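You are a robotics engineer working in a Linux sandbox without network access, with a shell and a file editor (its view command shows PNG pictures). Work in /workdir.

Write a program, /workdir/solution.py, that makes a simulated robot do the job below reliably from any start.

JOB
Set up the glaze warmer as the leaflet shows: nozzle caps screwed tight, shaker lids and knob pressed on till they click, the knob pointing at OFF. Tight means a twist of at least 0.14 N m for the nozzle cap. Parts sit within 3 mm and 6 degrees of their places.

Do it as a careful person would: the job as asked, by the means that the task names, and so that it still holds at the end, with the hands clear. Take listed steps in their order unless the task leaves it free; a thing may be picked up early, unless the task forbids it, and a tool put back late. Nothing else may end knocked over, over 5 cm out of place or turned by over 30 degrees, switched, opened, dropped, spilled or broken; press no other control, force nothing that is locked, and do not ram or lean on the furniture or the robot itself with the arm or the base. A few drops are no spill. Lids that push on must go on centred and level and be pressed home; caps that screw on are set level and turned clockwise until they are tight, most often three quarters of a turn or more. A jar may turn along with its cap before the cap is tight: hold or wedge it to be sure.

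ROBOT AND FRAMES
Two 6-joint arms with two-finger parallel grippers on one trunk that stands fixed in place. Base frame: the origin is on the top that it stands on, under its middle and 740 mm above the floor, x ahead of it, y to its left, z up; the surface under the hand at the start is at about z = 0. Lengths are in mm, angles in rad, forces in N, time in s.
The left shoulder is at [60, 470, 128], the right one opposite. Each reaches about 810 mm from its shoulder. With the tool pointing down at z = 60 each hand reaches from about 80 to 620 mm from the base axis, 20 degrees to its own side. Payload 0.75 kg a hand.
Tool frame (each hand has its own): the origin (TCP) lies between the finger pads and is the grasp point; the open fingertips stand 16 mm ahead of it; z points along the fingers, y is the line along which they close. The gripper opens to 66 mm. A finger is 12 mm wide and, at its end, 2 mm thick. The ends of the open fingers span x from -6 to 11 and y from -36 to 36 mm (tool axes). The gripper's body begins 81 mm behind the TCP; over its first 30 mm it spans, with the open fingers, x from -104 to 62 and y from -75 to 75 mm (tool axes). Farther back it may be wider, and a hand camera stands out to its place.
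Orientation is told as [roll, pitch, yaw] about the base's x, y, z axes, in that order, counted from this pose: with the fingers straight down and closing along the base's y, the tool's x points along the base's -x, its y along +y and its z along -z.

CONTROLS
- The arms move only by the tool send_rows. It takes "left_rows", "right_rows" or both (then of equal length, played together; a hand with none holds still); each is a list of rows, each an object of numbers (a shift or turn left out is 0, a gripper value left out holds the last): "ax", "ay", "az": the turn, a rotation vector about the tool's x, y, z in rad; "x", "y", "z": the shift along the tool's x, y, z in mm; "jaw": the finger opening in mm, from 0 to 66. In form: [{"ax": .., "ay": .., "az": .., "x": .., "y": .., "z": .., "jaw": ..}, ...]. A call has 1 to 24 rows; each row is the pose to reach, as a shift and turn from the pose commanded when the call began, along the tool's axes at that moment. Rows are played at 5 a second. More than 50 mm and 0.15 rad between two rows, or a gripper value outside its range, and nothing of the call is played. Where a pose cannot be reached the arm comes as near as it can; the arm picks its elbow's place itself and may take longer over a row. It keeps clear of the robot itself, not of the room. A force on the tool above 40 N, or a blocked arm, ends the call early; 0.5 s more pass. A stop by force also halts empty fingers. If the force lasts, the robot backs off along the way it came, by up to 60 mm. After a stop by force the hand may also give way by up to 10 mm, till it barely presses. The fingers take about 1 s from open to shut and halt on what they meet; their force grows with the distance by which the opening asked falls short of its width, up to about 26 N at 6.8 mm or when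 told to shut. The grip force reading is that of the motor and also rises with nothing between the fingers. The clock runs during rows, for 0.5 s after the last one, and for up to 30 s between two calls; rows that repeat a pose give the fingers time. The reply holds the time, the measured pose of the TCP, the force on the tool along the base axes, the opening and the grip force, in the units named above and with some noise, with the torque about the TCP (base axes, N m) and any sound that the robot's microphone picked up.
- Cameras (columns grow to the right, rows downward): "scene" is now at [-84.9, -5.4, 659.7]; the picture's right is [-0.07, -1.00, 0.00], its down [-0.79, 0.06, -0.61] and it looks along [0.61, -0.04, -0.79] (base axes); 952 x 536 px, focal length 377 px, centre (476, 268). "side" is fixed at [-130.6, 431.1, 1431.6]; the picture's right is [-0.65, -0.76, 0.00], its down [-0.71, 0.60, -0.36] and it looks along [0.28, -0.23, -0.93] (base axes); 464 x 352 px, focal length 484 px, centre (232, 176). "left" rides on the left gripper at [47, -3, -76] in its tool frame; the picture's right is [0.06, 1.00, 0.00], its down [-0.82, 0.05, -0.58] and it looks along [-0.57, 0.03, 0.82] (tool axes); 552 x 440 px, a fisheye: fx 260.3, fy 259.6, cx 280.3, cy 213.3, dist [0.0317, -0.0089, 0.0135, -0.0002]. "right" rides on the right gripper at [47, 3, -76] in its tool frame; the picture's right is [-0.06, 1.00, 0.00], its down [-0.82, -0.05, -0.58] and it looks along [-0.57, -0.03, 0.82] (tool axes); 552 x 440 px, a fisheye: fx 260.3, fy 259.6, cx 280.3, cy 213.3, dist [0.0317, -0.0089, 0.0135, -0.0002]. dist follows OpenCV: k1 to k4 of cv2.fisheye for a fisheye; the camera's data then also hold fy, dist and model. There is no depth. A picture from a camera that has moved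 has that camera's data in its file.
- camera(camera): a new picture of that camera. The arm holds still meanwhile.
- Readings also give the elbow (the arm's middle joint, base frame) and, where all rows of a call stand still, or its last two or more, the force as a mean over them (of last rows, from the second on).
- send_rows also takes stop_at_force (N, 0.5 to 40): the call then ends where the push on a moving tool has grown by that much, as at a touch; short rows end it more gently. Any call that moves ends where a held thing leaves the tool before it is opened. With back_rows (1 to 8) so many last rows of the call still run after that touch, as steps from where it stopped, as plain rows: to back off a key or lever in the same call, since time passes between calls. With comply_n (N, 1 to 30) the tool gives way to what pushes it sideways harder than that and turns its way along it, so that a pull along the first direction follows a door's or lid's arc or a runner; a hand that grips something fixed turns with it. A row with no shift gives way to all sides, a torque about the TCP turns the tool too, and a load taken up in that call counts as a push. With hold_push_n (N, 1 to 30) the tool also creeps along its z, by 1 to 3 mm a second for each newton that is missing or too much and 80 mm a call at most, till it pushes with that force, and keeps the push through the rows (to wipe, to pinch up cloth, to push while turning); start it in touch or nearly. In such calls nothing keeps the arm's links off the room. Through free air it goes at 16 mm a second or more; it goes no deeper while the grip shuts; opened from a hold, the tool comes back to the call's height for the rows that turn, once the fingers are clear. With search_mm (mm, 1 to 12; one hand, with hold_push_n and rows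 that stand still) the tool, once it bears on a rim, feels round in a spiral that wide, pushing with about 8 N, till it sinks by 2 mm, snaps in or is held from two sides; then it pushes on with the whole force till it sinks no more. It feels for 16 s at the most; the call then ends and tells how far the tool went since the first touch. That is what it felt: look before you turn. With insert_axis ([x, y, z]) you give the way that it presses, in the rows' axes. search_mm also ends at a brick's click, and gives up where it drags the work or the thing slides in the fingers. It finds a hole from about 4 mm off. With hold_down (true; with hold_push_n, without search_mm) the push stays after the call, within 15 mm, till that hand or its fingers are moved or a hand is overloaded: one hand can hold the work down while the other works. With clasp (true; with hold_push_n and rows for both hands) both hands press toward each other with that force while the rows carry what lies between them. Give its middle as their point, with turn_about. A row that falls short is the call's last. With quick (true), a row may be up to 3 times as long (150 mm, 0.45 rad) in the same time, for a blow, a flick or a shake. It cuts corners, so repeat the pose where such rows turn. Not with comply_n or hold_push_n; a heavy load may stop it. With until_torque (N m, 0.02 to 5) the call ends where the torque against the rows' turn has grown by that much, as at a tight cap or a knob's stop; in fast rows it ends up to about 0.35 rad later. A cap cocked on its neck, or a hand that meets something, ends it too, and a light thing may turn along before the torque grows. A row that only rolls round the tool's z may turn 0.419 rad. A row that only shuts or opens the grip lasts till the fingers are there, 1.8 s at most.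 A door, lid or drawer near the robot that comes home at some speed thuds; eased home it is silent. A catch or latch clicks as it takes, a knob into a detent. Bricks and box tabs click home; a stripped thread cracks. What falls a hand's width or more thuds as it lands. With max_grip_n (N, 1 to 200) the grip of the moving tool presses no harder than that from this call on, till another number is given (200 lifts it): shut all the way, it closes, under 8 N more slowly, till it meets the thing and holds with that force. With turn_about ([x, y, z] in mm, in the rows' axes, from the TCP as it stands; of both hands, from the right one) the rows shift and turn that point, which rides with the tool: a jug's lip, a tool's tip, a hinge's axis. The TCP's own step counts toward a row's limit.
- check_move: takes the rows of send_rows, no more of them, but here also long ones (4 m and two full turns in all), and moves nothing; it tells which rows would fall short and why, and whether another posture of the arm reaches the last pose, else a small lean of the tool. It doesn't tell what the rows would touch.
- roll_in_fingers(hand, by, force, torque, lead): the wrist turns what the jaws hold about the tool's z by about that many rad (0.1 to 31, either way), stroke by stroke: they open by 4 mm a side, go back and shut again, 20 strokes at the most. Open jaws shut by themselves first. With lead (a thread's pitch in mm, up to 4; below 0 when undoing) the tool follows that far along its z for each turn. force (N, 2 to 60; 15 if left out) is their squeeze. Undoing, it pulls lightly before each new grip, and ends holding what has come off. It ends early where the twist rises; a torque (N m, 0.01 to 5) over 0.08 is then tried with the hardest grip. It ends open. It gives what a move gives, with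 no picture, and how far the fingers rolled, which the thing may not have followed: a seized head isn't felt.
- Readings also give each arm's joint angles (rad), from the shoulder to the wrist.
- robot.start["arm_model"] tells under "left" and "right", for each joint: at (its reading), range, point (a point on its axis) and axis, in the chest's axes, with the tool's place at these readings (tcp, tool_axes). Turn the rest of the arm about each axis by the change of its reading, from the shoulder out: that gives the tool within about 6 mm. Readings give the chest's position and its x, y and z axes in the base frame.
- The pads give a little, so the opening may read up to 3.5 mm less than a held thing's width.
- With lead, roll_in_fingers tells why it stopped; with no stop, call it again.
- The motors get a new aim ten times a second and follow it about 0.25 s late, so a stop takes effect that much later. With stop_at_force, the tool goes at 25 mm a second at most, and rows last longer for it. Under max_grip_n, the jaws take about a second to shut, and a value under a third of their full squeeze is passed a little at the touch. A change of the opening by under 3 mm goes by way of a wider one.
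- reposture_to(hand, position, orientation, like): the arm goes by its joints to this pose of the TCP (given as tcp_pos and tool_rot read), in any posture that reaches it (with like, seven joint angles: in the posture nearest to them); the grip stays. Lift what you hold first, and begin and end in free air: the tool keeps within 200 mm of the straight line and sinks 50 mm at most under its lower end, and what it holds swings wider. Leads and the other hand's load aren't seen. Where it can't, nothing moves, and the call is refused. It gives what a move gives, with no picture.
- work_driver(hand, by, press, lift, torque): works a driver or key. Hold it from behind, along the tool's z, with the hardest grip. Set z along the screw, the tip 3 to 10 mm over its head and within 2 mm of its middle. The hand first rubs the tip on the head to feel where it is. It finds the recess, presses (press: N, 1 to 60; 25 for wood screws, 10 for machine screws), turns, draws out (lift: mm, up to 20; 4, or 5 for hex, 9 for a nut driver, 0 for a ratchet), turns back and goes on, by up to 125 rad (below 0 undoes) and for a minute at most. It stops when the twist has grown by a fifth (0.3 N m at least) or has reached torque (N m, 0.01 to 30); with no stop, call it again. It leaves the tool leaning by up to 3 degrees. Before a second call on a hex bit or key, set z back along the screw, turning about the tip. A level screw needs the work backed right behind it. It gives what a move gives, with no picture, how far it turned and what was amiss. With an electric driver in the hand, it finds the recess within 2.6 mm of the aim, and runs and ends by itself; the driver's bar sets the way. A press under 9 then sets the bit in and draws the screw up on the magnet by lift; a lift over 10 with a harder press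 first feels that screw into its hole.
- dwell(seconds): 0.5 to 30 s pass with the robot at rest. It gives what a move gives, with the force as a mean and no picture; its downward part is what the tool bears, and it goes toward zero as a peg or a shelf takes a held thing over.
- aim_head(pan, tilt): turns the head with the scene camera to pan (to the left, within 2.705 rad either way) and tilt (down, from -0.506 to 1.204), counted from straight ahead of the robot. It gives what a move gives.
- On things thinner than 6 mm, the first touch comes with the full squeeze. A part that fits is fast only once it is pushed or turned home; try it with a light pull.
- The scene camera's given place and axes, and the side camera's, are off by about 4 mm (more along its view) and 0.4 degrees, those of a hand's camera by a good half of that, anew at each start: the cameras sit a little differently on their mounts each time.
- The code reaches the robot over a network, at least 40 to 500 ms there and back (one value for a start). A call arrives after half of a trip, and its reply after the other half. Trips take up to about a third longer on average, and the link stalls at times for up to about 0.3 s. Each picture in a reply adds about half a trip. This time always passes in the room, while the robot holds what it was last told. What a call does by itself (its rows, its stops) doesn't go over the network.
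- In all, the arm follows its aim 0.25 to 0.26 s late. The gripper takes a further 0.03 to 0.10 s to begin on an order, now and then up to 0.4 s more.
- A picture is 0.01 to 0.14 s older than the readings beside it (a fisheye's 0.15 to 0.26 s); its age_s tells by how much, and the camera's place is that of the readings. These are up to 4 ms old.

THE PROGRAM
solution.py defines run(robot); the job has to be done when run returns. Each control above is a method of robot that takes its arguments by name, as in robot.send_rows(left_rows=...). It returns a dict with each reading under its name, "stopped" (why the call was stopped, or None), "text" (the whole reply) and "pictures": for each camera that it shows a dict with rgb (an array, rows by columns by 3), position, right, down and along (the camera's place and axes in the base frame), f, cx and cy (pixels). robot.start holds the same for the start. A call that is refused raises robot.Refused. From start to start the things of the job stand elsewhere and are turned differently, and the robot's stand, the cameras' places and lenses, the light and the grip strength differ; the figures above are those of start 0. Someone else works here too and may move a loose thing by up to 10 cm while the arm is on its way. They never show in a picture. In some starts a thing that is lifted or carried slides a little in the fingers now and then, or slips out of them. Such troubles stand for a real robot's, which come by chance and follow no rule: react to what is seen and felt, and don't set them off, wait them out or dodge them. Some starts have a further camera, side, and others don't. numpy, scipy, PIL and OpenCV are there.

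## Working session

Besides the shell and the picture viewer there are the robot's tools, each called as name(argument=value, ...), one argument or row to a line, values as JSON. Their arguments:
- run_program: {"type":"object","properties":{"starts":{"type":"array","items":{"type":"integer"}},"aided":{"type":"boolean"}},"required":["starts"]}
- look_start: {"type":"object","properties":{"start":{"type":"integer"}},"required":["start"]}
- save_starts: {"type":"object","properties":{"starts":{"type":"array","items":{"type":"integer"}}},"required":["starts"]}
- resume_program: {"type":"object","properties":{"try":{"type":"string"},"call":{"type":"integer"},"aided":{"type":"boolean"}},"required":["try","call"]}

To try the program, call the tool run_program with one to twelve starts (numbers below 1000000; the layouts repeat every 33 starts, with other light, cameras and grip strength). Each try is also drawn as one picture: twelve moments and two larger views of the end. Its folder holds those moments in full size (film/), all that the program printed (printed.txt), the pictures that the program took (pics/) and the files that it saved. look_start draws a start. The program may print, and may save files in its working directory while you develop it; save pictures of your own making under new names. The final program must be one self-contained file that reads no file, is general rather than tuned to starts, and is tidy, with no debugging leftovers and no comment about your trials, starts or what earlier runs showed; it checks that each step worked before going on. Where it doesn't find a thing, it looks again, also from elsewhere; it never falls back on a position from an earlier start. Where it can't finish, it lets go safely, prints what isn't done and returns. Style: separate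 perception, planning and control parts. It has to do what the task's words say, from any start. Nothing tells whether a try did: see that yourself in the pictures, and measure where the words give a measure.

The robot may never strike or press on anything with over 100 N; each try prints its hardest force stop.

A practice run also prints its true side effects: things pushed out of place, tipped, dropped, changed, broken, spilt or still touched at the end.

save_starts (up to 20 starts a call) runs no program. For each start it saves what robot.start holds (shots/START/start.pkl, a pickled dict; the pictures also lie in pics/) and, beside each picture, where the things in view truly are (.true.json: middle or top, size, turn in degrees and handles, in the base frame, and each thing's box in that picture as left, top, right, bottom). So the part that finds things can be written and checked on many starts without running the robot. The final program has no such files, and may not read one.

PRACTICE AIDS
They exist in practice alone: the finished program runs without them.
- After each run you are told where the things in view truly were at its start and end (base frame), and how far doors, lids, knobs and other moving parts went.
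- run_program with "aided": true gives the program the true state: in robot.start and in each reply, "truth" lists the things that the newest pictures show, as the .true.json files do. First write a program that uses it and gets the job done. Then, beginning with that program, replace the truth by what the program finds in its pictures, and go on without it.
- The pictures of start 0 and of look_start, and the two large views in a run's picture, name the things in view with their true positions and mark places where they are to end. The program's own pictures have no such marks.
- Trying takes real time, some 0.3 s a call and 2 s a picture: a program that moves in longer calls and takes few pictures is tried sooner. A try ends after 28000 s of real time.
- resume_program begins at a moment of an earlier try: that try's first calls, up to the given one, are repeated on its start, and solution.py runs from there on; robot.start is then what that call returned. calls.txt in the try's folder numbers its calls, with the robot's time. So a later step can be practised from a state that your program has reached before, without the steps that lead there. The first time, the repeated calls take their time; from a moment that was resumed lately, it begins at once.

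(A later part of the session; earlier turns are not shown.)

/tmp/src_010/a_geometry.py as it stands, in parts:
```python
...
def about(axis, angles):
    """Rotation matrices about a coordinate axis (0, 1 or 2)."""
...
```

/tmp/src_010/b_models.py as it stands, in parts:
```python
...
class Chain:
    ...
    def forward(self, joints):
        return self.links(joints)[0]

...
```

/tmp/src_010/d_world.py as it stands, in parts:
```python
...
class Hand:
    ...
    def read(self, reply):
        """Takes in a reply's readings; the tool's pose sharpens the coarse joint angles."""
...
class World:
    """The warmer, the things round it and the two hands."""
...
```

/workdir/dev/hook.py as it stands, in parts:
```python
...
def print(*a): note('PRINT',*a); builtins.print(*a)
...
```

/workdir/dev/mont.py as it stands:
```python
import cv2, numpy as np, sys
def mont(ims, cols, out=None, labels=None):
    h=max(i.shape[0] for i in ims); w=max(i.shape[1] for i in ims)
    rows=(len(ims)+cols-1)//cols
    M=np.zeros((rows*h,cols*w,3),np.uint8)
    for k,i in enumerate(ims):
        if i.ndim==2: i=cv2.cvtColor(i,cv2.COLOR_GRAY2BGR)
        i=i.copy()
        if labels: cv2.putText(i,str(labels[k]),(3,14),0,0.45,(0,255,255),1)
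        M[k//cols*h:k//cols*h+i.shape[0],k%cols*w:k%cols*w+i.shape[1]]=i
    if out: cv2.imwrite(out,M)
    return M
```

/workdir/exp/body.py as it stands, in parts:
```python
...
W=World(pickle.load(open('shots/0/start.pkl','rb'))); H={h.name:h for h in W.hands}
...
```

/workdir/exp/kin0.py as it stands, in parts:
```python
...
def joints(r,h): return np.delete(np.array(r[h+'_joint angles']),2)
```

run_program(
  starts=[2,3,5,9,15,16,23,27],
  aided=true,
)

```text
start 2: the program ran to its end; ended at 1679 s after 903 calls; force stops 0; side effects: none; picture: runs/010_start2/film.png
truly, at the start (base frame, mm): water insert middle [475.0, 365.0, 55.0], turned -90.0 degrees; well plate middle [370.0, 365.0, 31.0], turned -90.0 degrees; chocolate glaze bottle middle [463.0, 171.0, 71.0], turned -2.0 degrees; strawberry glaze bottle middle [176.0, 350.0, 59.0], turned 149.0 degrees; pandan glaze bottle middle [270.0, 335.0, 71.0], turned 176.0 degrees; red sugar shaker middle [169.0, -103.0, 20.0], turned 90.0 degrees; yellow sugar shaker middle [260.0, -180.0, 42.0], turned 6.0 degrees; blue sugar shaker middle [229.0, -398.0, 20.0], turned 177.0 degrees; dial thermometer middle [186.0, -354.0, 10.0], turned 148.0 degrees; nozzle cap middle [425.0, -125.0, 33.0], turned -90.0 degrees; nozzle cap middle [404.0, -221.0, 33.0], turned -123.0 degrees; nozzle cap middle [425.0, -320.0, 33.0], turned 113.0 degrees; shaker lid middle [347.0, -125.0, 20.0], turned -90.0 degrees; shaker lid middle [347.0, -203.0, 20.0], turned -90.0 degrees; shaker lid middle [347.0, -281.0, 20.0], turned -90.0 degrees; heat knob middle [501.0, -72.0, 23.0], turned 29.0 degrees
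truly, at the end (base frame, mm): water insert middle [367.0, 79.0, 77.0], turned -91.0 degrees; well plate middle [367.0, 79.0, 97.0], turned -91.0 degrees; chocolate glaze bottle middle [368.0, 154.0, 97.0], turned -2.0 degrees; strawberry glaze bottle middle [367.0, 94.0, 97.0], turned 88.0 degrees; pandan glaze bottle middle [366.0, 34.0, 97.0], turned 86.0 degrees; red sugar shaker middle [272.0, 179.0, 74.0], turned 79.0 degrees; yellow sugar shaker middle [272.0, 118.0, 74.0], turned -17.0 degrees; blue sugar shaker middle [271.0, 58.0, 74.0], turned -40.0 degrees; dial thermometer middle [365.0, -10.0, 87.0], turned 0.0 degrees; nozzle cap middle [368.0, 154.0, 165.0], turned -14.0 degrees; nozzle cap middle [367.0, 94.0, 165.0], turned -139.0 degrees; nozzle cap middle [366.0, 34.0, 165.0], turned 102.0 degrees; shaker lid middle [272.0, 179.0, 104.0], turned -16.0 degrees; shaker lid middle [272.0, 118.0, 104.0], turned -134.0 degrees; shaker lid middle [271.0, 58.0, 104.0], turned -82.0 degrees; heat knob middle [501.0, -72.0, 23.0], turned 29.0 degrees
the well plate doesn't go in
the well plate doesn't go in
the well plate doesn't go in
a pose was out of reach
a pose was out of reach
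a pose was out of reach
a pose was out of reach
a pose was out of reach
a pose was out of reach
a pose was out of reach
a pose was out of reach
a pose was out of reach
a pose was out of reach
a pose was out of reach
there is no way to bring the heat knob
there is no way to bring the heat knob
there is no way to bring the heat knob
there is no way to bring the heat knob
there is no way to bring the heat knob
there is no way to bring the heat knob
there is no way to bring the heat knob
there is no way to bring the heat knob
there is no way to bring the heat knob
Not done: heat knob
real 3508 waiting 3025 calls 903 pics 260 clock 1678.4

start 3: the program ran to its end; ended at 1256 s after 653 calls; force stops 0; side effects: none; picture: runs/010_start3/film.png
truly, at the start (base frame, mm): water insert middle [537.0, 434.0, 54.0], turned 29.0 degrees; well plate middle [370.0, 365.0, 31.0], turned -90.0 degrees; chocolate glaze bottle middle [152.0, 343.0, 21.0], turned 117.0 degrees; strawberry glaze bottle middle [248.0, 595.0, 21.0], turned -178.0 degrees; pandan glaze bottle middle [291.0, 401.0, 71.0], turned -15.0 degrees; red sugar shaker middle [182.0, -130.0, 30.0], turned 47.0 degrees; yellow sugar shaker middle [282.0, -178.0, 42.0], turned 45.0 degrees; blue sugar shaker middle [193.0, -221.0, 30.0], turned -61.0 degrees; dial thermometer middle [168.0, -328.0, 10.0], turned -25.0 degrees; nozzle cap middle [430.0, -92.0, 33.0], turned -73.0 degrees; nozzle cap middle [415.0, -190.0, 33.0], turned -18.0 degrees; nozzle cap middle [425.0, -281.0, 33.0], turned -90.0 degrees; shaker lid middle [347.0, -125.0, 20.0], turned -90.0 degrees; shaker lid middle [347.0, -203.0, 20.0], turned -90.0 degrees; shaker lid middle [347.0, -281.0, 20.0], turned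 -90.0 degrees; heat knob middle [477.0, -159.0, 23.0], turned -25.0 degrees
truly, at the end (base frame, mm): water insert middle [368.0, 81.0, 77.0], turned -90.0 degrees; well plate middle [368.0, 82.0, 97.0], turned -91.0 degrees; chocolate glaze bottle middle [152.0, 343.0, 21.0], turned 117.0 degrees; strawberry glaze bottle middle [368.0, 97.0, 97.0], turned -1.0 degrees; pandan glaze bottle middle [367.0, 37.0, 97.0], turned -93.0 degrees; red sugar shaker middle [271.0, 179.0, 74.0], turned 67.0 degrees; yellow sugar shaker middle [273.0, 118.0, 74.0], turned 22.0 degrees; blue sugar shaker middle [273.0, 58.0, 74.0], turned -96.0 degrees; dial thermometer middle [368.0, -7.0, 87.0], turned 128.0 degrees; nozzle cap middle [368.0, 97.0, 165.0], turned -111.0 degrees; nozzle cap middle [367.0, 37.0, 165.0], turned -28.0 degrees; nozzle cap middle [425.0, -281.0, 33.0], turned -90.0 degrees; shaker lid middle [271.0, 179.0, 104.0], turned -6.0 degrees; shaker lid middle [273.0, 118.0, 104.0], turned -100.0 degrees; shaker lid middle [273.0, 58.0, 104.0], turned -50.0 degrees; heat knob middle [280.0, -12.0, 57.0], turned -89.0 degrees
the water insert isn't where it was
a pose was out of reach
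a pose was out of reach
a pose was out of reach
a pose was out of reach
a pose was out of reach
a pose was out of reach
a pose was out of reach
a pose was out of reach
a pose was out of reach
stopped in row 9 (left hand): the held thing left the tool; the commanded pose is now the measured one
stopped in row 10 (right hand): the held thing left the tool; the commanded pose is now the measured one
Not done: chocolate bottle, cap of the chocolate bottle
real 2720 waiting 2419 calls 653 pics 180 clock 1255.7

start 5: the program ran to its end; ended at 1343 s after 729 calls; force stops 0; side effects: none; picture: runs/010_start5/film.png
truly, at the start (base frame, mm): water insert middle [529.0, 427.0, 55.0], turned -99.0 degrees; well plate middle [370.0, 365.0, 31.0], turned -90.0 degrees; chocolate glaze bottle middle [243.0, 534.0, 59.0], turned -78.0 degrees; strawberry glaze bottle middle [235.0, 359.0, 71.0], turned -64.0 degrees; pandan glaze bottle middle [191.0, 86.0, 59.0], turned -169.0 degrees; red sugar shaker middle [155.0, -127.0, 20.0], turned 84.0 degrees; yellow sugar shaker middle [267.0, -203.0, 42.0], turned -90.0 degrees; blue sugar shaker middle [208.0, -394.0, 20.0], turned -13.0 degrees; dial thermometer middle [183.0, -237.0, 10.0], turned -93.0 degrees; nozzle cap middle [443.0, -147.0, 33.0], turned -71.0 degrees; nozzle cap middle [453.0, -225.0, 33.0], turned 158.0 degrees; nozzle cap middle [444.0, -298.0, 33.0], turned 10.0 degrees; shaker lid middle [338.0, -119.0, 20.0], turned -30.0 degrees; shaker lid middle [350.0, -190.0, 20.0], turned 8.0 degrees; shaker lid middle [330.0, -345.0, 18.0], turned 81.0 degrees; heat knob middle [481.0, -81.0, 23.0], turned -60.0 degrees
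truly, at the end (base frame, mm): water insert middle [367.0, 79.0, 77.0], turned 89.0 degrees; well plate middle [368.0, 80.0, 97.0], turned -91.0 degrees; chocolate glaze bottle middle [369.0, 154.0, 97.0], turned 178.0 degrees; strawberry glaze bottle middle [368.0, 94.0, 97.0], turned -92.0 degrees; pandan glaze bottle middle [367.0, 35.0, 97.0], turned 176.0 degrees; red sugar shaker middle [272.0, 178.0, 74.0], turned 27.0 degrees; yellow sugar shaker middle [272.0, 118.0, 74.0], turned -22.0 degrees; blue sugar shaker middle [273.0, 58.0, 74.0], turned -168.0 degrees; dial thermometer middle [367.0, -9.0, 87.0], turned 162.0 degrees; nozzle cap middle [369.0, 154.0, 165.0], turned 25.0 degrees; nozzle cap middle [368.0, 94.0, 165.0], turned 62.0 degrees; nozzle cap middle [367.0, 35.0, 165.0], turned -168.0 degrees; shaker lid middle [272.0, 178.0, 104.0], turned 54.0 degrees; shaker lid middle [272.0, 118.0, 104.0], turned 104.0 degrees; shaker lid middle [273.0, 58.0, 104.0], turned -114.0 degrees; heat knob middle [279.0, -12.0, 57.0], turned -90.0 degrees
the shaker lid isn't where it was
the shaker lid isn't where it was
the shaker lid isn't where it was
the shaker lid isn't where it was
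The glaze warmer is set up.
real 2949 waiting 2653 calls 729 pics 200 clock 1342.5

start 9: the program ran to its end; ended at 1432 s after 851 calls; force stops 0; side effects: none; picture: runs/010_start9/film.png
truly, at the start (base frame, mm): water insert middle [215.0, 270.0, 55.0], turned -47.0 degrees; well plate middle [370.0, 265.0, 31.0], turned -90.0 degrees; chocolate glaze bottle middle [181.0, 107.0, 59.0], turned -144.0 degrees; strawberry glaze bottle middle [269.0, 430.0, 59.0], turned 16.0 degrees; pandan glaze bottle middle [569.0, 243.0, 59.0], turned -154.0 degrees; red sugar shaker middle [164.0, -222.0, 20.0], turned 93.0 degrees; yellow sugar shaker middle [156.0, -332.0, 20.0], turned 86.0 degrees; blue sugar shaker middle [199.0, -431.0, 30.0], turned 155.0 degrees; dial thermometer middle [480.0, -198.0, 22.0], turned 163.0 degrees; nozzle cap middle [425.0, -225.0, 33.0], turned -90.0 degrees; nozzle cap middle [441.0, -360.0, 33.0], turned 5.0 degrees; nozzle cap middle [407.0, -418.0, 33.0], turned -162.0 degrees; shaker lid middle [347.0, -225.0, 20.0], turned -90.0 degrees; shaker lid middle [301.0, -321.0, 20.0], turned 3.0 degrees; shaker lid middle [337.0, -399.0, 20.0], turned 90.0 degrees; heat knob middle [493.0, -250.0, 23.0], turned -90.0 degrees
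truly, at the end (base frame, mm): water insert middle [367.0, -20.0, 77.0], turned 89.0 degrees; well plate middle [367.0, -20.0, 97.0], turned -91.0 degrees; chocolate glaze bottle middle [368.0, 55.0, 97.0], turned 179.0 degrees; strawberry glaze bottle middle [367.0, -5.0, 97.0], turned -91.0 degrees; pandan glaze bottle middle [366.0, -65.0, 97.0], turned 176.0 degrees; red sugar shaker middle [272.0, 79.0, 74.0], turned 14.0 degrees; yellow sugar shaker middle [271.0, 18.0, 74.0], turned -87.0 degrees; blue sugar shaker middle [271.0, -41.0, 74.0], turned 120.0 degrees; dial thermometer middle [365.0, -108.0, 87.0], turned -143.0 degrees; nozzle cap middle [368.0, 55.0, 165.0], turned -101.0 degrees; nozzle cap middle [367.0, -5.0, 165.0], turned 49.0 degrees; nozzle cap middle [366.0, -65.0, 165.0], turned -174.0 degrees; shaker lid middle [272.0, 79.0, 104.0], turned -70.0 degrees; shaker lid middle [271.0, 18.0, 104.0], turned 113.0 degrees; shaker lid middle [271.0, -41.0, 104.0], turned -174.0 degrees; heat knob middle [279.0, -111.0, 57.0], turned -90.0 degrees
the well plate has slid in the fingers
stopped in row 9 (left hand): the held thing left the tool; the commanded pose is now the measured one
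the well plate has slid in the fingers
the well plate has slid in the fingers
a pose was out of reach
a pose was out of reach
a pose was out of reach
a pose was out of reach
The glaze warmer is set up.
real 3111 waiting 2830 calls 851 pics 226 clock 1431.9

start 15: the program ran to its end; ended at 1145 s after 650 calls; force stops 0; side effects: none; picture: runs/010_start15/film.png
truly, at the start (base frame, mm): water insert middle [446.0, 320.0, 54.0], turned 157.0 degrees; well plate middle [270.0, 265.0, 31.0], turned -90.0 degrees; chocolate glaze bottle middle [79.0, 249.0, 59.0], turned -122.0 degrees; strawberry glaze bottle middle [151.0, 353.0, 71.0], turned -28.0 degrees; pandan glaze bottle middle [189.0, 221.0, 71.0], turned -67.0 degrees; red sugar shaker middle [172.0, -237.0, 42.0], turned -5.0 degrees; yellow sugar shaker middle [167.0, -303.0, 42.0], turned -90.0 degrees; blue sugar shaker middle [190.0, -425.0, 42.0], turned -129.0 degrees; dial thermometer middle [433.0, -447.0, 10.0], turned -58.0 degrees; nozzle cap middle [377.0, -185.0, 33.0], turned 175.0 degrees; nozzle cap middle [322.0, -283.0, 33.0], turned 176.0 degrees; nozzle cap middle [352.0, -345.0, 33.0], turned -138.0 degrees; shaker lid middle [275.0, -197.0, 20.0], turned 148.0 degrees; shaker lid middle [247.0, -303.0, 20.0], turned -90.0 degrees; shaker lid middle [279.0, -448.0, 17.0], turned 75.0 degrees; heat knob middle [426.0, -268.0, 23.0], turned -56.0 degrees
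truly, at the end (base frame, mm): water insert middle [267.0, -21.0, 77.0], turned 89.0 degrees; well plate middle [267.0, -21.0, 97.0], turned -91.0 degrees; chocolate glaze bottle middle [268.0, 54.0, 97.0], turned -1.0 degrees; strawberry glaze bottle middle [267.0, -6.0, 97.0], turned 88.0 degrees; pandan glaze bottle middle [266.0, -66.0, 97.0], turned 176.0 degrees; red sugar shaker middle [172.0, 79.0, 74.0], turned -43.0 degrees; yellow sugar shaker middle [172.0, 19.0, 74.0], turned -33.0 degrees; blue sugar shaker middle [172.0, -42.0, 74.0], turned -8.0 degrees; dial thermometer middle [265.0, -110.0, 87.0], turned 135.0 degrees; nozzle cap middle [268.0, 54.0, 166.0], turned -127.0 degrees; nozzle cap middle [267.0, -6.0, 165.0], turned -65.0 degrees; nozzle cap middle [266.0, -66.0, 165.0], turned -83.0 degrees; shaker lid middle [172.0, 79.0, 104.0], turned 153.0 degrees; shaker lid middle [172.0, 19.0, 104.0], turned -24.0 degrees; shaker lid middle [172.0, -42.0, 104.0], turned -131.0 degrees; heat knob middle [179.0, -112.0, 57.0], turned -92.0 degrees
the red shaker isn't where it was
the red shaker isn't where it was
a pose was out of reach
a pose was out of reach
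a pose was out of reach
a pose was out of reach
a pose was out of reach
The glaze warmer is set up.
real 2751 waiting 2467 calls 650 pics 176 clock 1144.8

start 16: the program ran to its end; ended at 977 s after 532 calls; force stops 0; side effects: none; picture: runs/010_start16/film.png
truly, at the start (base frame, mm): water insert middle [488.0, 143.0, 55.0], turned 89.0 degrees; well plate middle [370.0, 265.0, 31.0], turned -90.0 degrees; chocolate glaze bottle middle [460.0, 349.0, 71.0], turned 52.0 degrees; strawberry glaze bottle middle [143.0, 347.0, 21.0], turned -98.0 degrees; pandan glaze bottle middle [271.0, 353.0, 71.0], turned 91.0 degrees; red sugar shaker middle [247.0, -205.0, 42.0], turned 131.0 degrees; yellow sugar shaker middle [232.0, -293.0, 42.0], turned 85.0 degrees; blue sugar shaker middle [228.0, -415.0, 42.0], turned -25.0 degrees; dial thermometer middle [546.0, -397.0, 16.0], turned -61.0 degrees; nozzle cap middle [424.0, -255.0, 33.0], turned -89.0 degrees; nozzle cap middle [404.0, -311.0, 33.0], turned 153.0 degrees; nozzle cap middle [455.0, -405.0, 33.0], turned -39.0 degrees; shaker lid middle [347.0, -225.0, 20.0], turned -90.0 degrees; shaker lid middle [334.0, -304.0, 20.0], turned -78.0 degrees; shaker lid middle [334.0, -416.0, 20.0], turned -177.0 degrees; heat knob middle [492.0, -179.0, 23.0], turned -132.0 degrees
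truly, at the end (base frame, mm): water insert middle [366.0, -19.0, 77.0], turned 89.0 degrees; well plate middle [366.0, -19.0, 97.0], turned -91.0 degrees; chocolate glaze bottle middle [367.0, 56.0, 97.0], turned -2.0 degrees; strawberry glaze bottle middle [143.0, 347.0, 21.0], turned -98.0 degrees; pandan glaze bottle middle [365.0, -64.0, 97.0], turned 86.0 degrees; red sugar shaker middle [271.0, 80.0, 74.0], turned 146.0 degrees; yellow sugar shaker middle [270.0, 20.0, 74.0], turned 155.0 degrees; blue sugar shaker middle [269.0, -40.0, 74.0], turned 73.0 degrees; dial thermometer middle [364.0, -109.0, 87.0], turned 103.0 degrees; nozzle cap middle [367.0, 56.0, 165.0], turned -104.0 degrees; nozzle cap middle [365.0, -64.0, 165.0], turned -83.0 degrees; nozzle cap middle [455.0, -405.0, 33.0], turned -39.0 degrees; shaker lid middle [271.0, 80.0, 104.0], turned -67.0 degrees; shaker lid middle [270.0, 20.0, 104.0], turned 2.0 degrees; shaker lid middle [269.0, -40.0, 104.0], turned -140.0 degrees; heat knob middle [277.0, -110.0, 57.0], turned -91.0 degrees
a pose was out of reach
a pose was out of reach
a pose was out of reach
a pose was out of reach
a pose was out of reach
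a pose was out of reach
a pose was out of reach
a pose was out of reach
a pose was out of reach
Not done: strawberry bottle, cap of the strawberry bottle
real 2464 waiting 2185 calls 532 pics 146 clock 977.0

start 23: the program ran to its end; ended at 1438 s after 781 calls; force stops 0; side effects: none; picture: runs/010_start23/film.png
truly, at the start (base frame, mm): water insert middle [509.0, 373.0, 51.0], turned -105.0 degrees; well plate middle [320.0, 315.0, 31.0], turned -90.0 degrees; chocolate glaze bottle middle [357.0, 575.0, 21.0], turned 147.0 degrees; strawberry glaze bottle middle [434.0, 88.0, 71.0], turned -76.0 degrees; pandan glaze bottle middle [57.0, 214.0, 21.0], turned -30.0 degrees; red sugar shaker middle [113.0, -162.0, 20.0], turned -90.0 degrees; yellow sugar shaker middle [194.0, -244.0, 42.0], turned 110.0 degrees; blue sugar shaker middle [220.0, -381.0, 42.0], turned 80.0 degrees; dial thermometer middle [380.0, -434.0, 10.0], turned -20.0 degrees; nozzle cap middle [407.0, -148.0, 33.0], turned -12.0 degrees; nozzle cap middle [385.0, -231.0, 33.0], turned 39.0 degrees; nozzle cap middle [371.0, -353.0, 33.0], turned -87.0 degrees; shaker lid middle [297.0, -175.0, 20.0], turned -90.0 degrees; shaker lid middle [289.0, -287.0, 20.0], turned 113.0 degrees; shaker lid middle [308.0, -400.0, 16.0], turned 9.0 degrees; heat knob middle [444.0, -200.0, 23.0], turned -90.0 degrees
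truly, at the end (base frame, mm): water insert middle [317.0, 29.0, 77.0], turned -91.0 degrees; well plate middle [318.0, 29.0, 97.0], turned -91.0 degrees; chocolate glaze bottle middle [318.0, 104.0, 97.0], turned 179.0 degrees; strawberry glaze bottle middle [318.0, 44.0, 97.0], turned -92.0 degrees; pandan glaze bottle middle [317.0, -16.0, 97.0], turned -4.0 degrees; red sugar shaker middle [222.0, 128.0, 74.0], turned -82.0 degrees; yellow sugar shaker middle [221.0, 68.0, 74.0], turned 113.0 degrees; blue sugar shaker middle [221.0, 8.0, 74.0], turned 177.0 degrees; dial thermometer middle [316.0, -60.0, 87.0], turned -150.0 degrees; nozzle cap middle [318.0, 104.0, 165.0], turned -50.0 degrees; nozzle cap middle [318.0, 44.0, 165.0], turned 75.0 degrees; nozzle cap middle [317.0, -16.0, 165.0], turned -40.0 degrees; shaker lid middle [222.0, 128.0, 104.0], turned -135.0 degrees; shaker lid middle [221.0, 68.0, 104.0], turned 138.0 degrees; shaker lid middle [221.0, 8.0, 104.0], turned 159.0 degrees; heat knob middle [229.0, -62.0, 57.0], turned -90.0 degrees
the shaker lid doesn't go in
The glaze warmer is set up.
real 3179 waiting 2896 calls 781 pics 211 clock 1437.7

start 27: the program ran to its end; ended at 1057 s after 604 calls; force stops 0; side effects: none; picture: runs/010_start27/film.png
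truly, at the start (base frame, mm): water insert middle [425.0, 315.0, 55.0], turned -90.0 degrees; well plate middle [320.0, 315.0, 31.0], turned -90.0 degrees; chocolate glaze bottle middle [196.0, 211.0, 71.0], turned 113.0 degrees; strawberry glaze bottle middle [73.0, 329.0, 21.0], turned -169.0 degrees; pandan glaze bottle middle [185.0, 276.0, 71.0], turned -12.0 degrees; red sugar shaker middle [217.0, -175.0, 42.0], turned -90.0 degrees; yellow sugar shaker middle [203.0, -273.0, 42.0], turned 89.0 degrees; blue sugar shaker middle [228.0, -328.0, 42.0], turned 1.0 degrees; dial thermometer middle [143.0, -231.0, 10.0], turned -32.0 degrees; nozzle cap middle [380.0, -200.0, 33.0], turned 26.0 degrees; nozzle cap middle [375.0, -253.0, 33.0], turned -90.0 degrees; nozzle cap middle [409.0, -439.0, 11.0], turned -176.0 degrees; shaker lid middle [297.0, -175.0, 20.0], turned -90.0 degrees; shaker lid middle [297.0, -253.0, 20.0], turned -90.0 degrees; shaker lid middle [326.0, -412.0, 8.0], turned -88.0 degrees; heat knob middle [453.0, -142.0, 23.0], turned -23.0 degrees
truly, at the end (base frame, mm): water insert middle [317.0, 31.0, 77.0], turned -91.0 degrees; well plate middle [317.0, 31.0, 97.0], turned -91.0 degrees; chocolate glaze bottle middle [318.0, 105.0, 97.0], turned 88.0 degrees; strawberry glaze bottle middle [73.0, 329.0, 21.0], turned -169.0 degrees; pandan glaze bottle middle [317.0, -14.0, 97.0], turned -94.0 degrees; red sugar shaker middle [222.0, 128.0, 74.0], turned -126.0 degrees; yellow sugar shaker middle [222.0, 68.0, 74.0], turned 38.0 degrees; blue sugar shaker middle [221.0, 8.0, 74.0], turned 80.0 degrees; dial thermometer middle [317.0, -58.0, 87.0], turned 130.0 degrees; nozzle cap middle [318.0, 105.0, 165.0], turned -7.0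 degrees; nozzle cap middle [317.0, -14.0, 165.0], turned -57.0 degrees; nozzle cap middle [409.0, -439.0, 11.0], turned -176.0 degrees; shaker lid middle [222.0, 128.0, 104.0], turned -120.0 degrees; shaker lid middle [222.0, 68.0, 104.0], turned -21.0 degrees; shaker lid middle [221.0, 8.0, 104.0], turned -103.0 degrees; heat knob middle [229.0, -62.0, 57.0], turned -91.0 degrees
a pose was out of reach
a pose was out of reach
a pose was out of reach
a pose was out of reach
a pose was out of reach
a pose was out of reach
a pose was out of reach
a pose was out of reach
a pose was out of reach
the yellow shaker isn't where it was
the yellow shaker isn't where it was
the shaker lid doesn't go in
Not done: strawberry bottle, cap of the strawberry bottle
real 2636 waiting 2333 calls 604 pics 168 clock 1057.0
```

```bash
cd /workdir; for s in 2 3 9 15 16 27; do echo == $s; grep -E "out of reach|PLAN" runs/010_start$s/notes.txt | grep -v PRINT | grep -B1 "out of reach" | cut -c1-330 | head -12; done
```

```text
== 2
250 459 PLAN thermometer right [ 196.6 -306.6    1.2] cost 9.5 lean 13 13 [ 189.2 -356.2    9.7]
253 470 TEXT send_rows right hand out of reach, approached as far as the arm can: row 5 (row 5: the arm would meet the robot's body; short by 10.0 mm and 0.0 rad)
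253 470 PLAN thermometer right [ 330.0 -442.4    1.2] cost 9.3 lean 13 13 [ 188.9 -357.0    9.7]
257 478 TEXT send_rows right hand out of reach, approached as far as the arm can: row 5 (row 5: the arm would meet the robot's body; short by 11.0 mm and 0.0 rad)
257 478 PLAN thermometer right [ 143.4 -253.4    1.2] cost 10.4 lean 13 13 [ 188.8 -356.8    9.7]
261 487 TEXT send_rows right hand out of reach, approached as far as the arm can: row 5 (row 5: the arm would meet the robot's body; short by 10.0 mm and 0.0 rad)
261 487 PLAN thermometer right [ 330.0 -442.4    1.2] cost 12.5 lean 13 13 [ 188.8 -356.9    9.7]
265 495 TEXT send_rows right hand out of reach, approached as far as the arm can: row 5 (row 5: the arm would meet the robot's body; short by 10.0 mm and 0.0 rad)
265 495 PLAN thermometer right [ 330.0 -442.4    1.2] cost 15.3 lean 13 20 [ 188.9 -356.9    9.7]
269 506 TEXT send_rows right hand out of reach, approached as far as the arm can: row 4 (row 4: the arm would meet the robot's body; short by 4.0 mm and 0.0 rad)
--
775 1426 PLAN blue shaker right [110.0 160.0   0.0] cost 9.6 lean 45 45 [ 232.9 -401.6   19.8]
== 3
104 219 PLAN chocolate bottle left [130.0  80.0   0.0] cost 9.2 lean 45 45 [148.3 338.2  21.0]
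108 232 TEXT send_rows left hand out of reach, approached as far as the arm can: row 3 (row 3: the arm would meet the robot's body; short by 6.0 mm and 0.0 rad)
108 232 PLAN chocolate bottle left [130.0  80.0   0.0] cost 9.3 lean 45 45 [148.7 340.9  21.1]
112 238 TEXT send_rows left hand out of reach, approached as far as the arm can: row 3 (row 3: the arm would meet the robot's body; short by 7.0 mm and 0.0 rad)
112 238 PLAN chocolate bottle left [130.0  80.0   0.0] cost 11.6 lean 45 45 [148.9 341.1  21.3]
116 244 TEXT send_rows left hand out of reach, approached as far as the arm can: row 3 (row 3: the arm would meet the robot's body; short by 8.0 mm and 0.0 rad)
116 244 PLAN chocolate bottle left [130.0  80.0   0.0] cost 11.3 lean 45 45 [148.9 341.0  21.4]
120 249 TEXT send_rows left hand out of reach, approached as far as the arm can: row 3 (row 3: the arm would meet the robot's body; short by 10.0 mm and 0.0 rad)
120 249 PLAN chocolate bottle left final cost 10.2 lean 44 45 [149.0 340.8  21.5]
124 255 TEXT send_rows left hand out of reach, approached as far as the arm can: row 3 (row 3: the arm would meet the robot's body; short by 7.0 mm and 0.0 rad)
124 255 PLAN chocolate bottle left [110.0 240.0   0.0] cost 14.1 lean 29 60 [149.0 341.1  21.5]
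129 269 TEXT send_rows left hand out of reach, approached as far as the arm can: row 3 (row 3: the arm would meet the robot's body; short by 10.0 mm and 0.0 rad)
== 9
733 1250 PLAN blue shaker right final cost 0.9 lean 0 0 [ 201.3 -433.3   30.6]
736 1258 TEXT send_rows right hand out of reach, approached as far as the arm can: row 3 (row 3: the arm would meet the robot's body; short by 4.0 mm and 0.0 rad)
736 1258 PLAN blue shaker right final cost 1.0 lean 0 0 [ 200.3 -430.4   30.7]
740 1262 TEXT send_rows right hand out of reach, approached as far as the arm can: row 3 (row 3: the arm would meet the robot's body; short by 4.0 mm and 0.0 rad)
740 1262 PLAN blue shaker right final cost 1.6 lean 0 0 [ 200.3 -430.4   30.7]
744 1267 TEXT send_rows right hand out of reach, approached as far as the arm can: row 3 (row 3: the arm would meet the robot's body; short by 13.0 mm and 0.0 rad)
--
792 1335 PLAN shaker lid right final cost 2.7 lean 0 0 [ 302.8 -319.8   19.9]
809 1364 TEXT send_rows right hand out of reach, approached as far as the arm can: row 1 (row 1: the arm can't take that pose from this posture; short by 0.0 mm and 0.07 rad)
== 15
527 940 PLAN blue shaker right final cost 2.1 lean 0 0 [ 193.9 -427.0   42.1]
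531 950 TEXT send_rows right hand out of reach, approached as far as the arm can: row 4 (row 4: the arm would meet the robot's body; short by 7.0 mm and 0.0 rad)
531 950 PLAN blue shaker right final cost 2.3 lean 0 0 [ 194.1 -427.0   42.1]
535 957 TEXT send_rows right hand out of reach, approached as far as the arm can: row 3 (row 3: the arm would meet the robot's body; short by 10.0 mm and 0.0 rad)
535 957 PLAN blue shaker right final cost 2.7 lean 0 0 [ 193.6 -426.9   42.3]
539 963 TEXT send_rows right hand out of reach, approached as far as the arm can: row 4 (row 4: the arm would meet the robot's body; short by 6.0 mm and 0.0 rad)
539 963 PLAN blue shaker right final cost 2.6 lean 0 0 [ 193.8 -427.0   42.3]
543 971 TEXT send_rows right hand out of reach, approached as far as the arm can: row 3 (row 3: the arm would meet the robot's body; short by 15.0 mm and 0.0 rad)
543 971 PLAN blue shaker right final cost 3.5 lean 0 0 [ 193.6 -426.8   42.4]
547 977 TEXT send_rows right hand out of reach, approached as far as the arm can: row 5 (row 5: the arm would meet the robot's body; short by 6.0 mm and 0.0 rad)
== 16
109 217 PLAN strawberry bottle left [169.0 160.0  21.0] cost 17.8 lean 20 20 [144.5 343.7  21.0]
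112 228 TEXT send_rows left hand out of reach, approached as far as the arm can: row 2 (row 2: the arm would meet the robot's body; short by 13.0 mm and 0.0 rad)
112 228 PLAN strawberry bottle left [169.0 160.0  21.0] cost 17.9 lean 20 20 [144.8 344.0  21.0]
116 236 TEXT send_rows left hand out of reach, approached as far as the arm can: row 3 (row 3: the arm would meet the robot's body; short by 17.0 mm and 0.0 rad)
116 236 PLAN strawberry bottle left [468.3 501.7  21.0] cost 19.3 lean 20 20 [144.9 344.1  21.0]
120 244 TEXT send_rows left hand out of reach, approached as far as the arm can: row 3 (row 3: the arm would meet the robot's body; short by 17.0 mm and 0.0 rad)
120 244 PLAN strawberry bottle left [468.3 501.7  21.0] cost 20.3 lean 20 20 [144.8 344.0  21.0]
124 252 TEXT send_rows left hand out of reach, approached as far as the arm can: row 3 (row 3: the arm would meet the robot's body; short by 18.0 mm and 0.0 rad)
124 252 PLAN strawberry bottle left [169.0 160.0  21.0] cost 24.2 lean 20 20 [144.9 344.0  21.0]
128 260 TEXT send_rows left hand out of reach, approached as far as the arm can: row 3 (row 3: the arm would meet the robot's body; short by 17.0 mm and 0.0 rad)
128 260 PLAN strawberry bottle left [ 88.3 121.7  21.0] cost 28.1 lean 20 20 [144.9 344.0  21.0]
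132 268 TEXT send_rows left hand out of reach, approached as far as the arm can: row 3 (row 3: the arm would meet the robot's body; short by 15.0 mm and 0.0 rad)
== 27
131 252 PLAN strawberry bottle left [350.0 520.0   0.0] cost 13.6 lean 30 60 [ 72.9 327.4  20.9]
132 260 TEXT send_rows left hand out of reach, approached as far as the arm can: row 16 (row 16: the arm would meet the robot's body; short by 4.0 mm and 0.0 rad)
132 260 PLAN strawberry bottle left [350.0 520.0   0.0] cost 13.6 lean 30 60 [ 72.9 327.4  20.9]
136 267 TEXT send_rows left hand out of reach, approached as far as the arm can: row 2 (row 2: the arm would meet the robot's body; short by 20.0 mm and 0.017 rad)
136 267 PLAN strawberry bottle left [350.0 520.0   0.0] cost 14.6 lean 30 60 [ 73.1 327.4  21.0]
138 272 TEXT send_rows left hand out of reach, approached as far as the arm can: row 2 (row 2: the arm would meet the robot's body; short by 4.0 mm and 0.017 rad)
138 272 PLAN strawberry bottle left [350.0 520.0   0.0] cost 15.1 lean 30 60 [ 73.1 327.4  21.0]
142 278 TEXT send_rows left hand out of reach, approached as far as the arm can: row 1 (row 1: the arm would meet the robot's body; short by 9.0 mm and 0.0 rad)
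142 278 PLAN strawberry bottle left [490.0 500.0   0.0] cost 15.0 lean 30 60 [ 72.9 326.9  21.1]
146 285 TEXT send_rows left hand out of reach, approached as far as the arm can: row 1 (row 1: the arm would meet the robot's body; short by 10.0 mm and 0.017 rad)
146 285 PLAN strawberry bottle left [490.0 500.0   0.0] cost 18.8 lean 30 60 [ 72.8 327.0  21.2]
150 292 TEXT send_rows left hand out of reach, approached as far as the arm can: row 1 (row 1: the arm would meet the robot's body; short by 12.0 mm and 0.035 rad)
```

```bash
cd /workdir && ls runs/009*; head -c 2500 runs/009*/printed.txt; echo; ls exp; grep -n "check_move" exp/*.py dev/*.py | head; python3 - <<'EOF'
import pickle,glob
for f in glob.glob('runs/009*/*.pkl'):
    d=pickle.load(open(f,'rb')); print(f,len(d)); print(str(d[0])[:1500])
EOF
```

```text
runs/009_start0:
body.pkl
calls.txt
film
film.png
pics
printed.txt
solution.py

runs/009_start4:
body.pkl
calls.txt
film
film.png
pics
printed.txt
solution.py

runs/009_start6:
body.pkl
calls.txt
film
film.png
pics
printed.txt
solution.py

runs/009_start8:
body.pkl
calls.txt
film
film.png
pics
printed.txt
solution.py
==> runs/009_start0/printed.txt <==
258 every row is in reach

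==> runs/009_start4/printed.txt <==
258 every row is in reach

==> runs/009_start6/printed.txt <==
258 every row is in reach

==> runs/009_start8/printed.txt <==
258 left hand would fall short: row 15, 16 (row 15: the arm would meet the robot's body; short by 6.0 mm and 0.0 rad; no clear posture reaches the last pose from here; it does with the tool turned by [0.436, 0.244, -0.175] rad about the base axes)

base0.py
body.py
kin0.py
runs/009_start8/body.pkl 258
('left', array([[ 0.16199654, -0.41786064,  1.68084615,  0.06499986,  1.62307185,
        -0.02921244],
       [ 0.32399308, -0.38572128,  1.8116923 ,  0.12999971,  1.49614371,
        -0.05842489],
       [ 0.48598962, -0.35358192,  1.94253845,  0.19499957,  1.36921556,
        -0.08763733],
       [ 0.64798616, -0.32144255,  2.07338459,  0.25999942,  1.24228741,
        -0.11684977],
       [ 0.8099827 , -0.28930319,  2.20423074,  0.32499928,  1.11535926,
        -0.14606222],
       [ 0.97197924, -0.25716383,  2.33507689,  0.38999914,  0.98843112,
        -0.17527466],
       [ 1.13397579, -0.22502447,  2.46592304,  0.45499899,  0.86150297,
        -0.2044871 ],
       [ 1.14666929, -0.27546094,  2.51280466,  0.45383161,  0.86032404,
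        -0.19062711],
       [ 1.16126199, -0.32817967,  2.55831831,  0.45121969,  0.8617748 ,
        -0.17283689],
       [ 1.17820672, -0.38355609,  2.60237167,  0.44697629,  0.86613495,
        -0.15043645],
       [ 1.19810939, -0.44200162,  2.64483732,  0.44090706,  0.87370946,
        -0.12259385],
       [ 1.22179771, -0.50395355,  2.68554628,  0.43280827,  0.88480884,
        -0.0882694 ],
       [ 1.25042922, -0.56985055,  2.72428025,  0.42245617,  0.89970767,
        -0.0461254 ],
       [ 1.28566566, -0.64008187,  2.76076322,  0.40957558,  0.91856518,
         0.00562574],
       [ 1.32996318, -0.71489086,  2.79465332,  0.39376264,  0.94128133,
         0.0694855 ],
       [ 1.38706779, -0.79419985,  2.82553722,  0.37430871,  0.967
runs/009_start0/body.pkl 258
('left', array([[ 0.20595056, -0.40823609,  1.56310376, -0.06255766,  1.75541043,
         0.03760674],
       [ 0.41190113, -0.36647219,  1.57620753, -0.12511532,  1.76082086,
         0.07521348],
       [ 0.61785169, -0.32470828,  1.58931129, -0.18767299,  1.76623128,
         0.11282022],
       [ 0.82380225, -0.28294437,  1.60241505, -0.25023065,  1.77164171,
         0.15042696],
       [ 1.02975282, -0.24118047,  1.61551882, -0.31278831,  1.77705214,
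         0.1880337 ],
       [ 1.23570338, -0.19941656,  1.62862258, -0.37534597,  1.78246257,
         0.22564045],
       [ 1.44165394, -0.15765265,  1.64172634, -0.43790363,  1.787873  ,
         0.26324719],
       [ 1.46879748, -0.19866665,  1.68348691, -0.43462905,  1.79862398,
         0.2886992 ],
       [ 1.4982977 , -0.23876151,  1.72264791, -0.43089774,  1.81179815,
         0.31572724],
       [ 1.5304168 , -0.27789967,  1.75928907, -0.42659645,  1.82737113,
         0.34467887],
       [ 1.56544381, -0.3160118 ,  1.79346708, -0.42158616,  1.84531112,
         0.37594671],
       [ 1.60369368, -0.35299578,  1.8252198 , -0.41569425,  1.86556983,
         0.40997514],
       [ 1.64550392, -0.38871527,  1.85456973, -0.40870556,  1.88807139,
         0.44726587],
       [ 1.69122756, -0.42299808,  1.88152695, -0.40035273,  1.91269836,
         0.48838102],
       [ 1.74122084, -0.45563482,  1.90609163, -0.39030687,  1.93927414,
         0.53394174],
       [ 1.79582367, -0.48637851,  1.92825623, -0.37817067,  1.967
runs/009_start4/body.pkl 258
('left', array([[ 0.14994244, -0.36232119,  1.4626455 ,  0.02282015,  1.75162876,
        -0.28368102],
       [ 0.29988488, -0.27464238,  1.37529101,  0.04564029,  1.75325752,
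        -0.56736205],
       [ 0.44982732, -0.18696357,  1.28793651,  0.06846044,  1.75488628,
        -0.85104307],
       [ 0.59976976, -0.09928476,  1.20058202,  0.09128058,  1.75651504,
        -1.13472409],
       [ 0.7497122 , -0.01160596,  1.11322752,  0.11410073,  1.7581438 ,
        -1.41840511],
       [ 0.89965464,  0.07607285,  1.02587302,  0.13692088,  1.75977256,
        -1.70208614],
       [ 1.04959708,  0.16375166,  0.93851853,  0.15974102,  1.76140132,
        -1.98576716],
       [ 1.08906999,  0.15234711,  0.95443523,  0.14840875,  1.75153122,
        -1.9510213 ],
       [ 1.12904783,  0.14357604,  0.96657498,  0.13680838,  1.74311102,
        -1.91553141],
       [ 1.1694105 ,  0.13739206,  0.97508109,  0.12496768,  1.73608685,
        -1.8794553 ],
       [ 1.21003058,  0.13376622,  0.98004813,  0.11292304,  1.73043059,
        -1.84295175],
       [ 1.25077565,  0.1326829 ,  0.98152926,  0.10071764,  1.72613592,
        -1.80618026],
       [ 1.29151083,  0.13413762,  0.97954004,  0.08839971,  1.72321598,
        -1.76930017],
       [ 1.33210143,  0.13813642,  0.97405953,  0.07602059,  1.72170244,
        -1.73246936],
       [ 1.37241561,  0.14469668,  0.96502885,  0.06363296,  1.72164595,
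        -1.69584283],
       [ 1.41232688,  0.15384961,  0.95234682,  0.05128896,  1.723
runs/009_start6/body.pkl 258
('left', array([[ 1.89708970e-01, -3.35598018e-01,  1.45945543e+00,
        -2.46732274e-03,  1.78067045e+00,  2.45598015e-01],
       [ 3.79417940e-01, -2.21196037e-01,  1.36891086e+00,
        -4.93464549e-03,  1.81134091e+00,  4.91196031e-01],
       [ 5.69126910e-01, -1.06794055e-01,  1.27836629e+00,
        -7.40196823e-03,  1.84201136e+00,  7.36794046e-01],
       [ 7.58835880e-01,  7.60792602e-03,  1.18782172e+00,
        -9.86929097e-03,  1.87268182e+00,  9.82392062e-01],
       [ 9.48544849e-01,  1.22009908e-01,  1.09727715e+00,
        -1.23366137e-02,  1.90335227e+00,  1.22799008e+00],
       [ 1.13825382e+00,  2.36411889e-01,  1.00673259e+00,
        -1.48039365e-02,  1.93402272e+00,  1.47358809e+00],
       [ 1.32796279e+00,  3.50813871e-01,  9.16188017e-01,
        -1.72712592e-02,  1.96469318e+00,  1.71918611e+00],
       [ 1.33537352e+00,  2.84854190e-01,  1.01659801e+00,
        -1.63249782e-02,  1.93036709e+00,  1.72745194e+00],
       [ 1.34330555e+00,  2.24077349e-01,  1.10525036e+00,
        -1.54057855e-02,  1.90261682e+00,  1.73607825e+00],
       [ 1.35181480e+00,  1.66934612e-01,  1.18521900e+00,
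        -1.44832800e-02,  1.87991725e+00,  1.74516618e+00],
       [ 1.36096525e+00,  1.12473869e-01,  1.25837418e+00,
        -1.35365323e-02,  1.86135004e+00,  1.75480815e+00],
       [ 1.37083052e+00,  6.00607421e-02,  1.32594631e+00,
        -1.25489684e-02,  1.84631860e+00,  1.76509774e+00],
       [ 1.38149559e+00,  9.24878394e-03,  1.38878918e+00,
    
```

```bash
cd /workdir && cat exp/body.py; cat dev/lib.py; cat > /tmp/b1.py <<'EOF'
import sys; sys.path.insert(0,'dev')
from lib import *
import pickle,glob,re
np.set_printoptions(precision=2,suppress=True,linewidth=200)
for f in sorted(glob.glob('runs/010*/log.pkl')):
    log,_=pickle.load(open(f,'rb')); W=World(log[0][2]); n=0
    for i,(name,k,r) in enumerate(log):
        if 'meet the robot' in r.get('text',''):
            h=W.hands['right hand out' in r['text']]; h.read(r); T=h.chain.forward(h.joints); n+=1
            if n%3!=1: continue
            B=about(2,h.chain.sense*h.joints[0]); 
            print(f[9:17],i,h.name[0],h.joints,'tcp',((T[:3,3]-h.chain.shoulder*[1,1,0])@B).round(),'x',T[:3,0]@B,'z',T[:3,2]@B,h.gap)
for f in glob.glob('runs/009*/*.pkl'):
    d=pickle.load(open(f,'rb')); print(f,sum('meet' in x[-1] for x in d))
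EOF
python3 /tmp/b1.py
```

```text
import sys; sys.path.insert(0,'/workdir/dev')
from lib import *
import re,collections
W=World(pickle.load(open('shots/0/start.pkl','rb'))); H={h.name:h for h in W.hands}
D=sum((pickle.load(open(f,'rb')) for f in glob.glob('runs/009*/body.pkl')),[])
print(collections.Counter(re.sub(r'[-\d., ]+',' ',re.sub(r';.*','',t))[-50:] for _,_,t in D))
ok=[];bad=[]
for h,Q,t in D:
    m=re.search(r'short: row (\d+)',t)
    k=int(m.group(1))-1 if m else len(Q)
    if 'REFUSED' in t: continue
    ok+=[(h,q) for q in Q[max(k-3,0):k]]
    if m and 'body' in t and k>6: bad.append((h,Q[k]))
P=np.r_[GRIPPER_CLOUD.points.reshape(-1,3),finger_cloud(66).points.reshape(-1,3)]
def feat(h,q):
    T=H[h].chain.forward(q); p=carry(T,P); b=H[h].link_balls(q)[8:]
    g=[min(box_distance(p,(x-r,x+r,y-r,y+r,0,top,r)).min(),(box_distance(b,(x-r,x+r,y-r,y+r,0,top,r))-Hand.LINK_RADII[8:]).min()) for x,y,r,top in ROBOT_POSTS]
    return T[0,3],abs(T[1,3]),T[2,3],min(g[6:]),min(g[:6]),np.hypot(p[:,0],p[:,1]).min()
A,B=np.array([feat(*x) for x in ok]),np.array([feat(*x) for x in bad]); print(len(A),len(B))
if __name__=='__main__':
  for z in (30,60,120,200,280,360):
    a,b=A[abs(A[:,2]-z)<1],B[abs(B[:,2]-z)<1]; b1=b[b[:,3]<b[:,4]]; b2=b[b[:,3]>=b[:,4]]
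    print(z,'bad mast gap',np.percentile(b1[:,3],[0,25,50,75,90,100]) if len(b1) else '',len(b1),'ok min',a[:,3].min().round(),'| foot',np.percentile(b2[:,4],[0,50,100]) if len(b2) else '',len(b2),'ok min',a[:,4].min().round())
import pickle,time,glob,sys
sys.path.insert(0,'/workdir/dev')
from mont import mont
for _f in sorted(glob.glob('/workdir/src/*.py')): exec(compile(open(_f).read(),_f,'exec'))
np.set_printoptions(precision=2,suppress=True,linewidth=200)
def tool_pose(r,h):
    a=r[h+'_tool_rot']; return pose(turn(Z*a[2])@turn(Y*a[1])@turn(X*a[0])@DOWN,r[h+'_tcp_pos'])
def draw(pic,bodies,s=2,col=(255,0,255)):
    im=cv2.resize(pic.rgb[...,::-1],None,fx=s,fy=s,interpolation=cv2.INTER_CUBIC)
    for b in bodies:
        c=Contour(pic,b,bodies,2000)
        if len(c):
            for u in c.trace()[0]: cv2.circle(im,tuple(np.rint((u+.5)*s*16-8).astype(int)),8,col,-1,cv2.LINE_AA,4)
    cs,_=cv2.findContours(cv2.resize(pic.valid.astype('u1'),im.shape[1::-1],interpolation=0),cv2.RETR_LIST,cv2.CHAIN_APPROX_NONE); cv2.drawContours(im,cs,-1,(255,128,0),1)
    return im
NAMES={'water insert':INSERT,'well plate':PLATE,'dial thermometer':THERMOMETER,'nozzle cap':CAP,'shaker lid':LID,'heat knob':KNOB,**{k.name.replace(' ',' glaze '):k for k in BOTTLES},**{k.name.replace(' ',' sugar '):k for k in SHAKERS}}
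def versus(part,truth):
    c=[t for t in truth if NAMES.get(t['name']) is part.kind]
    if not c: return None
    t=min(c,key=lambda t:length(part.centre-t['centre']))
    yaw=wrapped(heading(part.pose[:3,0])/DEG-t['yaw']+90*(part.kind is KNOB),360/part.kind.folds) if part.kind.folds<9 and t['tilt']<20 else 0
    return np.r_[part.centre-t['centre'],tilt_of(part.pose)/DEG-t['tilt'],yaw],t
start15/ 531 r [ 0.34 -0.65  2.67 -0.01  1.09  0.65] tcp [142.  -2.  73.] x [-0.8   0.6  -0.03] z [ 0.03 -0.01 -1.  ] 64.2
start15/ 543 r [ 0.39 -0.71  2.61 -0.02  1.2  -0.54] tcp [142.  -4.  97.] x [-0.86 -0.52 -0.02] z [ 0.04 -0.02 -1.  ] 64.2
start16/ 112 l [ 0.78 -0.35  2.54  0.19  1.2  -2.59] tcp [152. -35.  66.] x [ 0.77  0.57 -0.29] z [-0.23 -0.17 -0.96] 63.5
start16/ 124 l [ 0.74 -0.33  2.52  0.18  1.23 -2.62] tcp [150. -34.  66.] x [ 0.78  0.55 -0.31] z [-0.26 -0.17 -0.95] 63.5
start16/ 136 l [ 0.74 -0.32  2.52  0.18  1.22 -2.62] tcp [150. -34.  66.] x [ 0.78  0.55 -0.32] z [-0.27 -0.17 -0.95] 63.5
start2/l 253 r [ 0.81 -0.3   2.61 -0.18  1.03 -0.35] tcp [151. -30.  36.] x [-0.88 -0.42  0.24] z [-0.19 -0.15 -0.97] 42.0
start2/l 265 r [ 0.83 -0.3   2.61 -0.18  1.03 -0.33] tcp [150. -31.  36.] x [-0.88 -0.4   0.24] z [-0.19 -0.16 -0.97] 42.0
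start2/l 781 r [-0.64 -0.15  2.55  0.58  1.34  0.64] tcp [127. 107.  68.] x [-0.4  0.6  0.7] z [-0.45  0.53 -0.72] 61.9
start2/l 791 r [-0.35 -0.35  2.64  0.52  1.13  0.99] tcp [141.  89.  59.] x [-0.23  0.84  0.49] z [-0.2   0.45 -0.87] 61.9
start27/ 132 l [ 2.23 -0.35  2.46 -0.31  1.44 -0.63] tcp [137.  60. 102.] x [-0.65  0.59  0.48] z [-0.37  0.3  -0.88] 51.4
start27/ 142 l [ 2.24 -0.29  2.5  -0.32  1.37 -0.57] tcp [135.  62.  81.] x [-0.66  0.56  0.5 ] z [-0.39  0.31 -0.87] 51.4
start27/ 154 l [ 2.23 -0.29  2.5  -0.33  1.37 -0.57] tcp [135.  63.  81.] x [-0.66  0.57  0.5 ] z [-0.39  0.31 -0.87] 51.4
start3/l 108 l [ 1.91 -0.05  2.56 -0.55  1.28 -0.36] tcp [125. 101.  45.] x [-0.56  0.44  0.7 ] z [-0.49  0.5  -0.71] 64.0
start3/l 120 l [ 1.92 -0.04  2.55 -0.56  1.29 -0.38] tcp [125. 101.  47.] x [-0.55  0.45  0.7 ] z [-0.49  0.51 -0.71] 64.0
start3/l 134 l [ 1.93 -0.05  2.55 -0.56  1.29 -0.37] tcp [125. 102.  48.] x [-0.55  0.45  0.7 ] z [-0.49  0.51 -0.71] 63.9
start9/l 736 r [ 0.3  -0.6   2.63 -0.04  1.11 -0.53] tcp [150.  -6.  76.] x [-0.86 -0.52  0.01] z [ 0.01 -0.03 -1.  ] 64.7
runs/009_start8/body.pkl 123
runs/009_start0/body.pkl 106
runs/009_start4/body.pkl 103
runs/009_start6/body.pkl 123
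```

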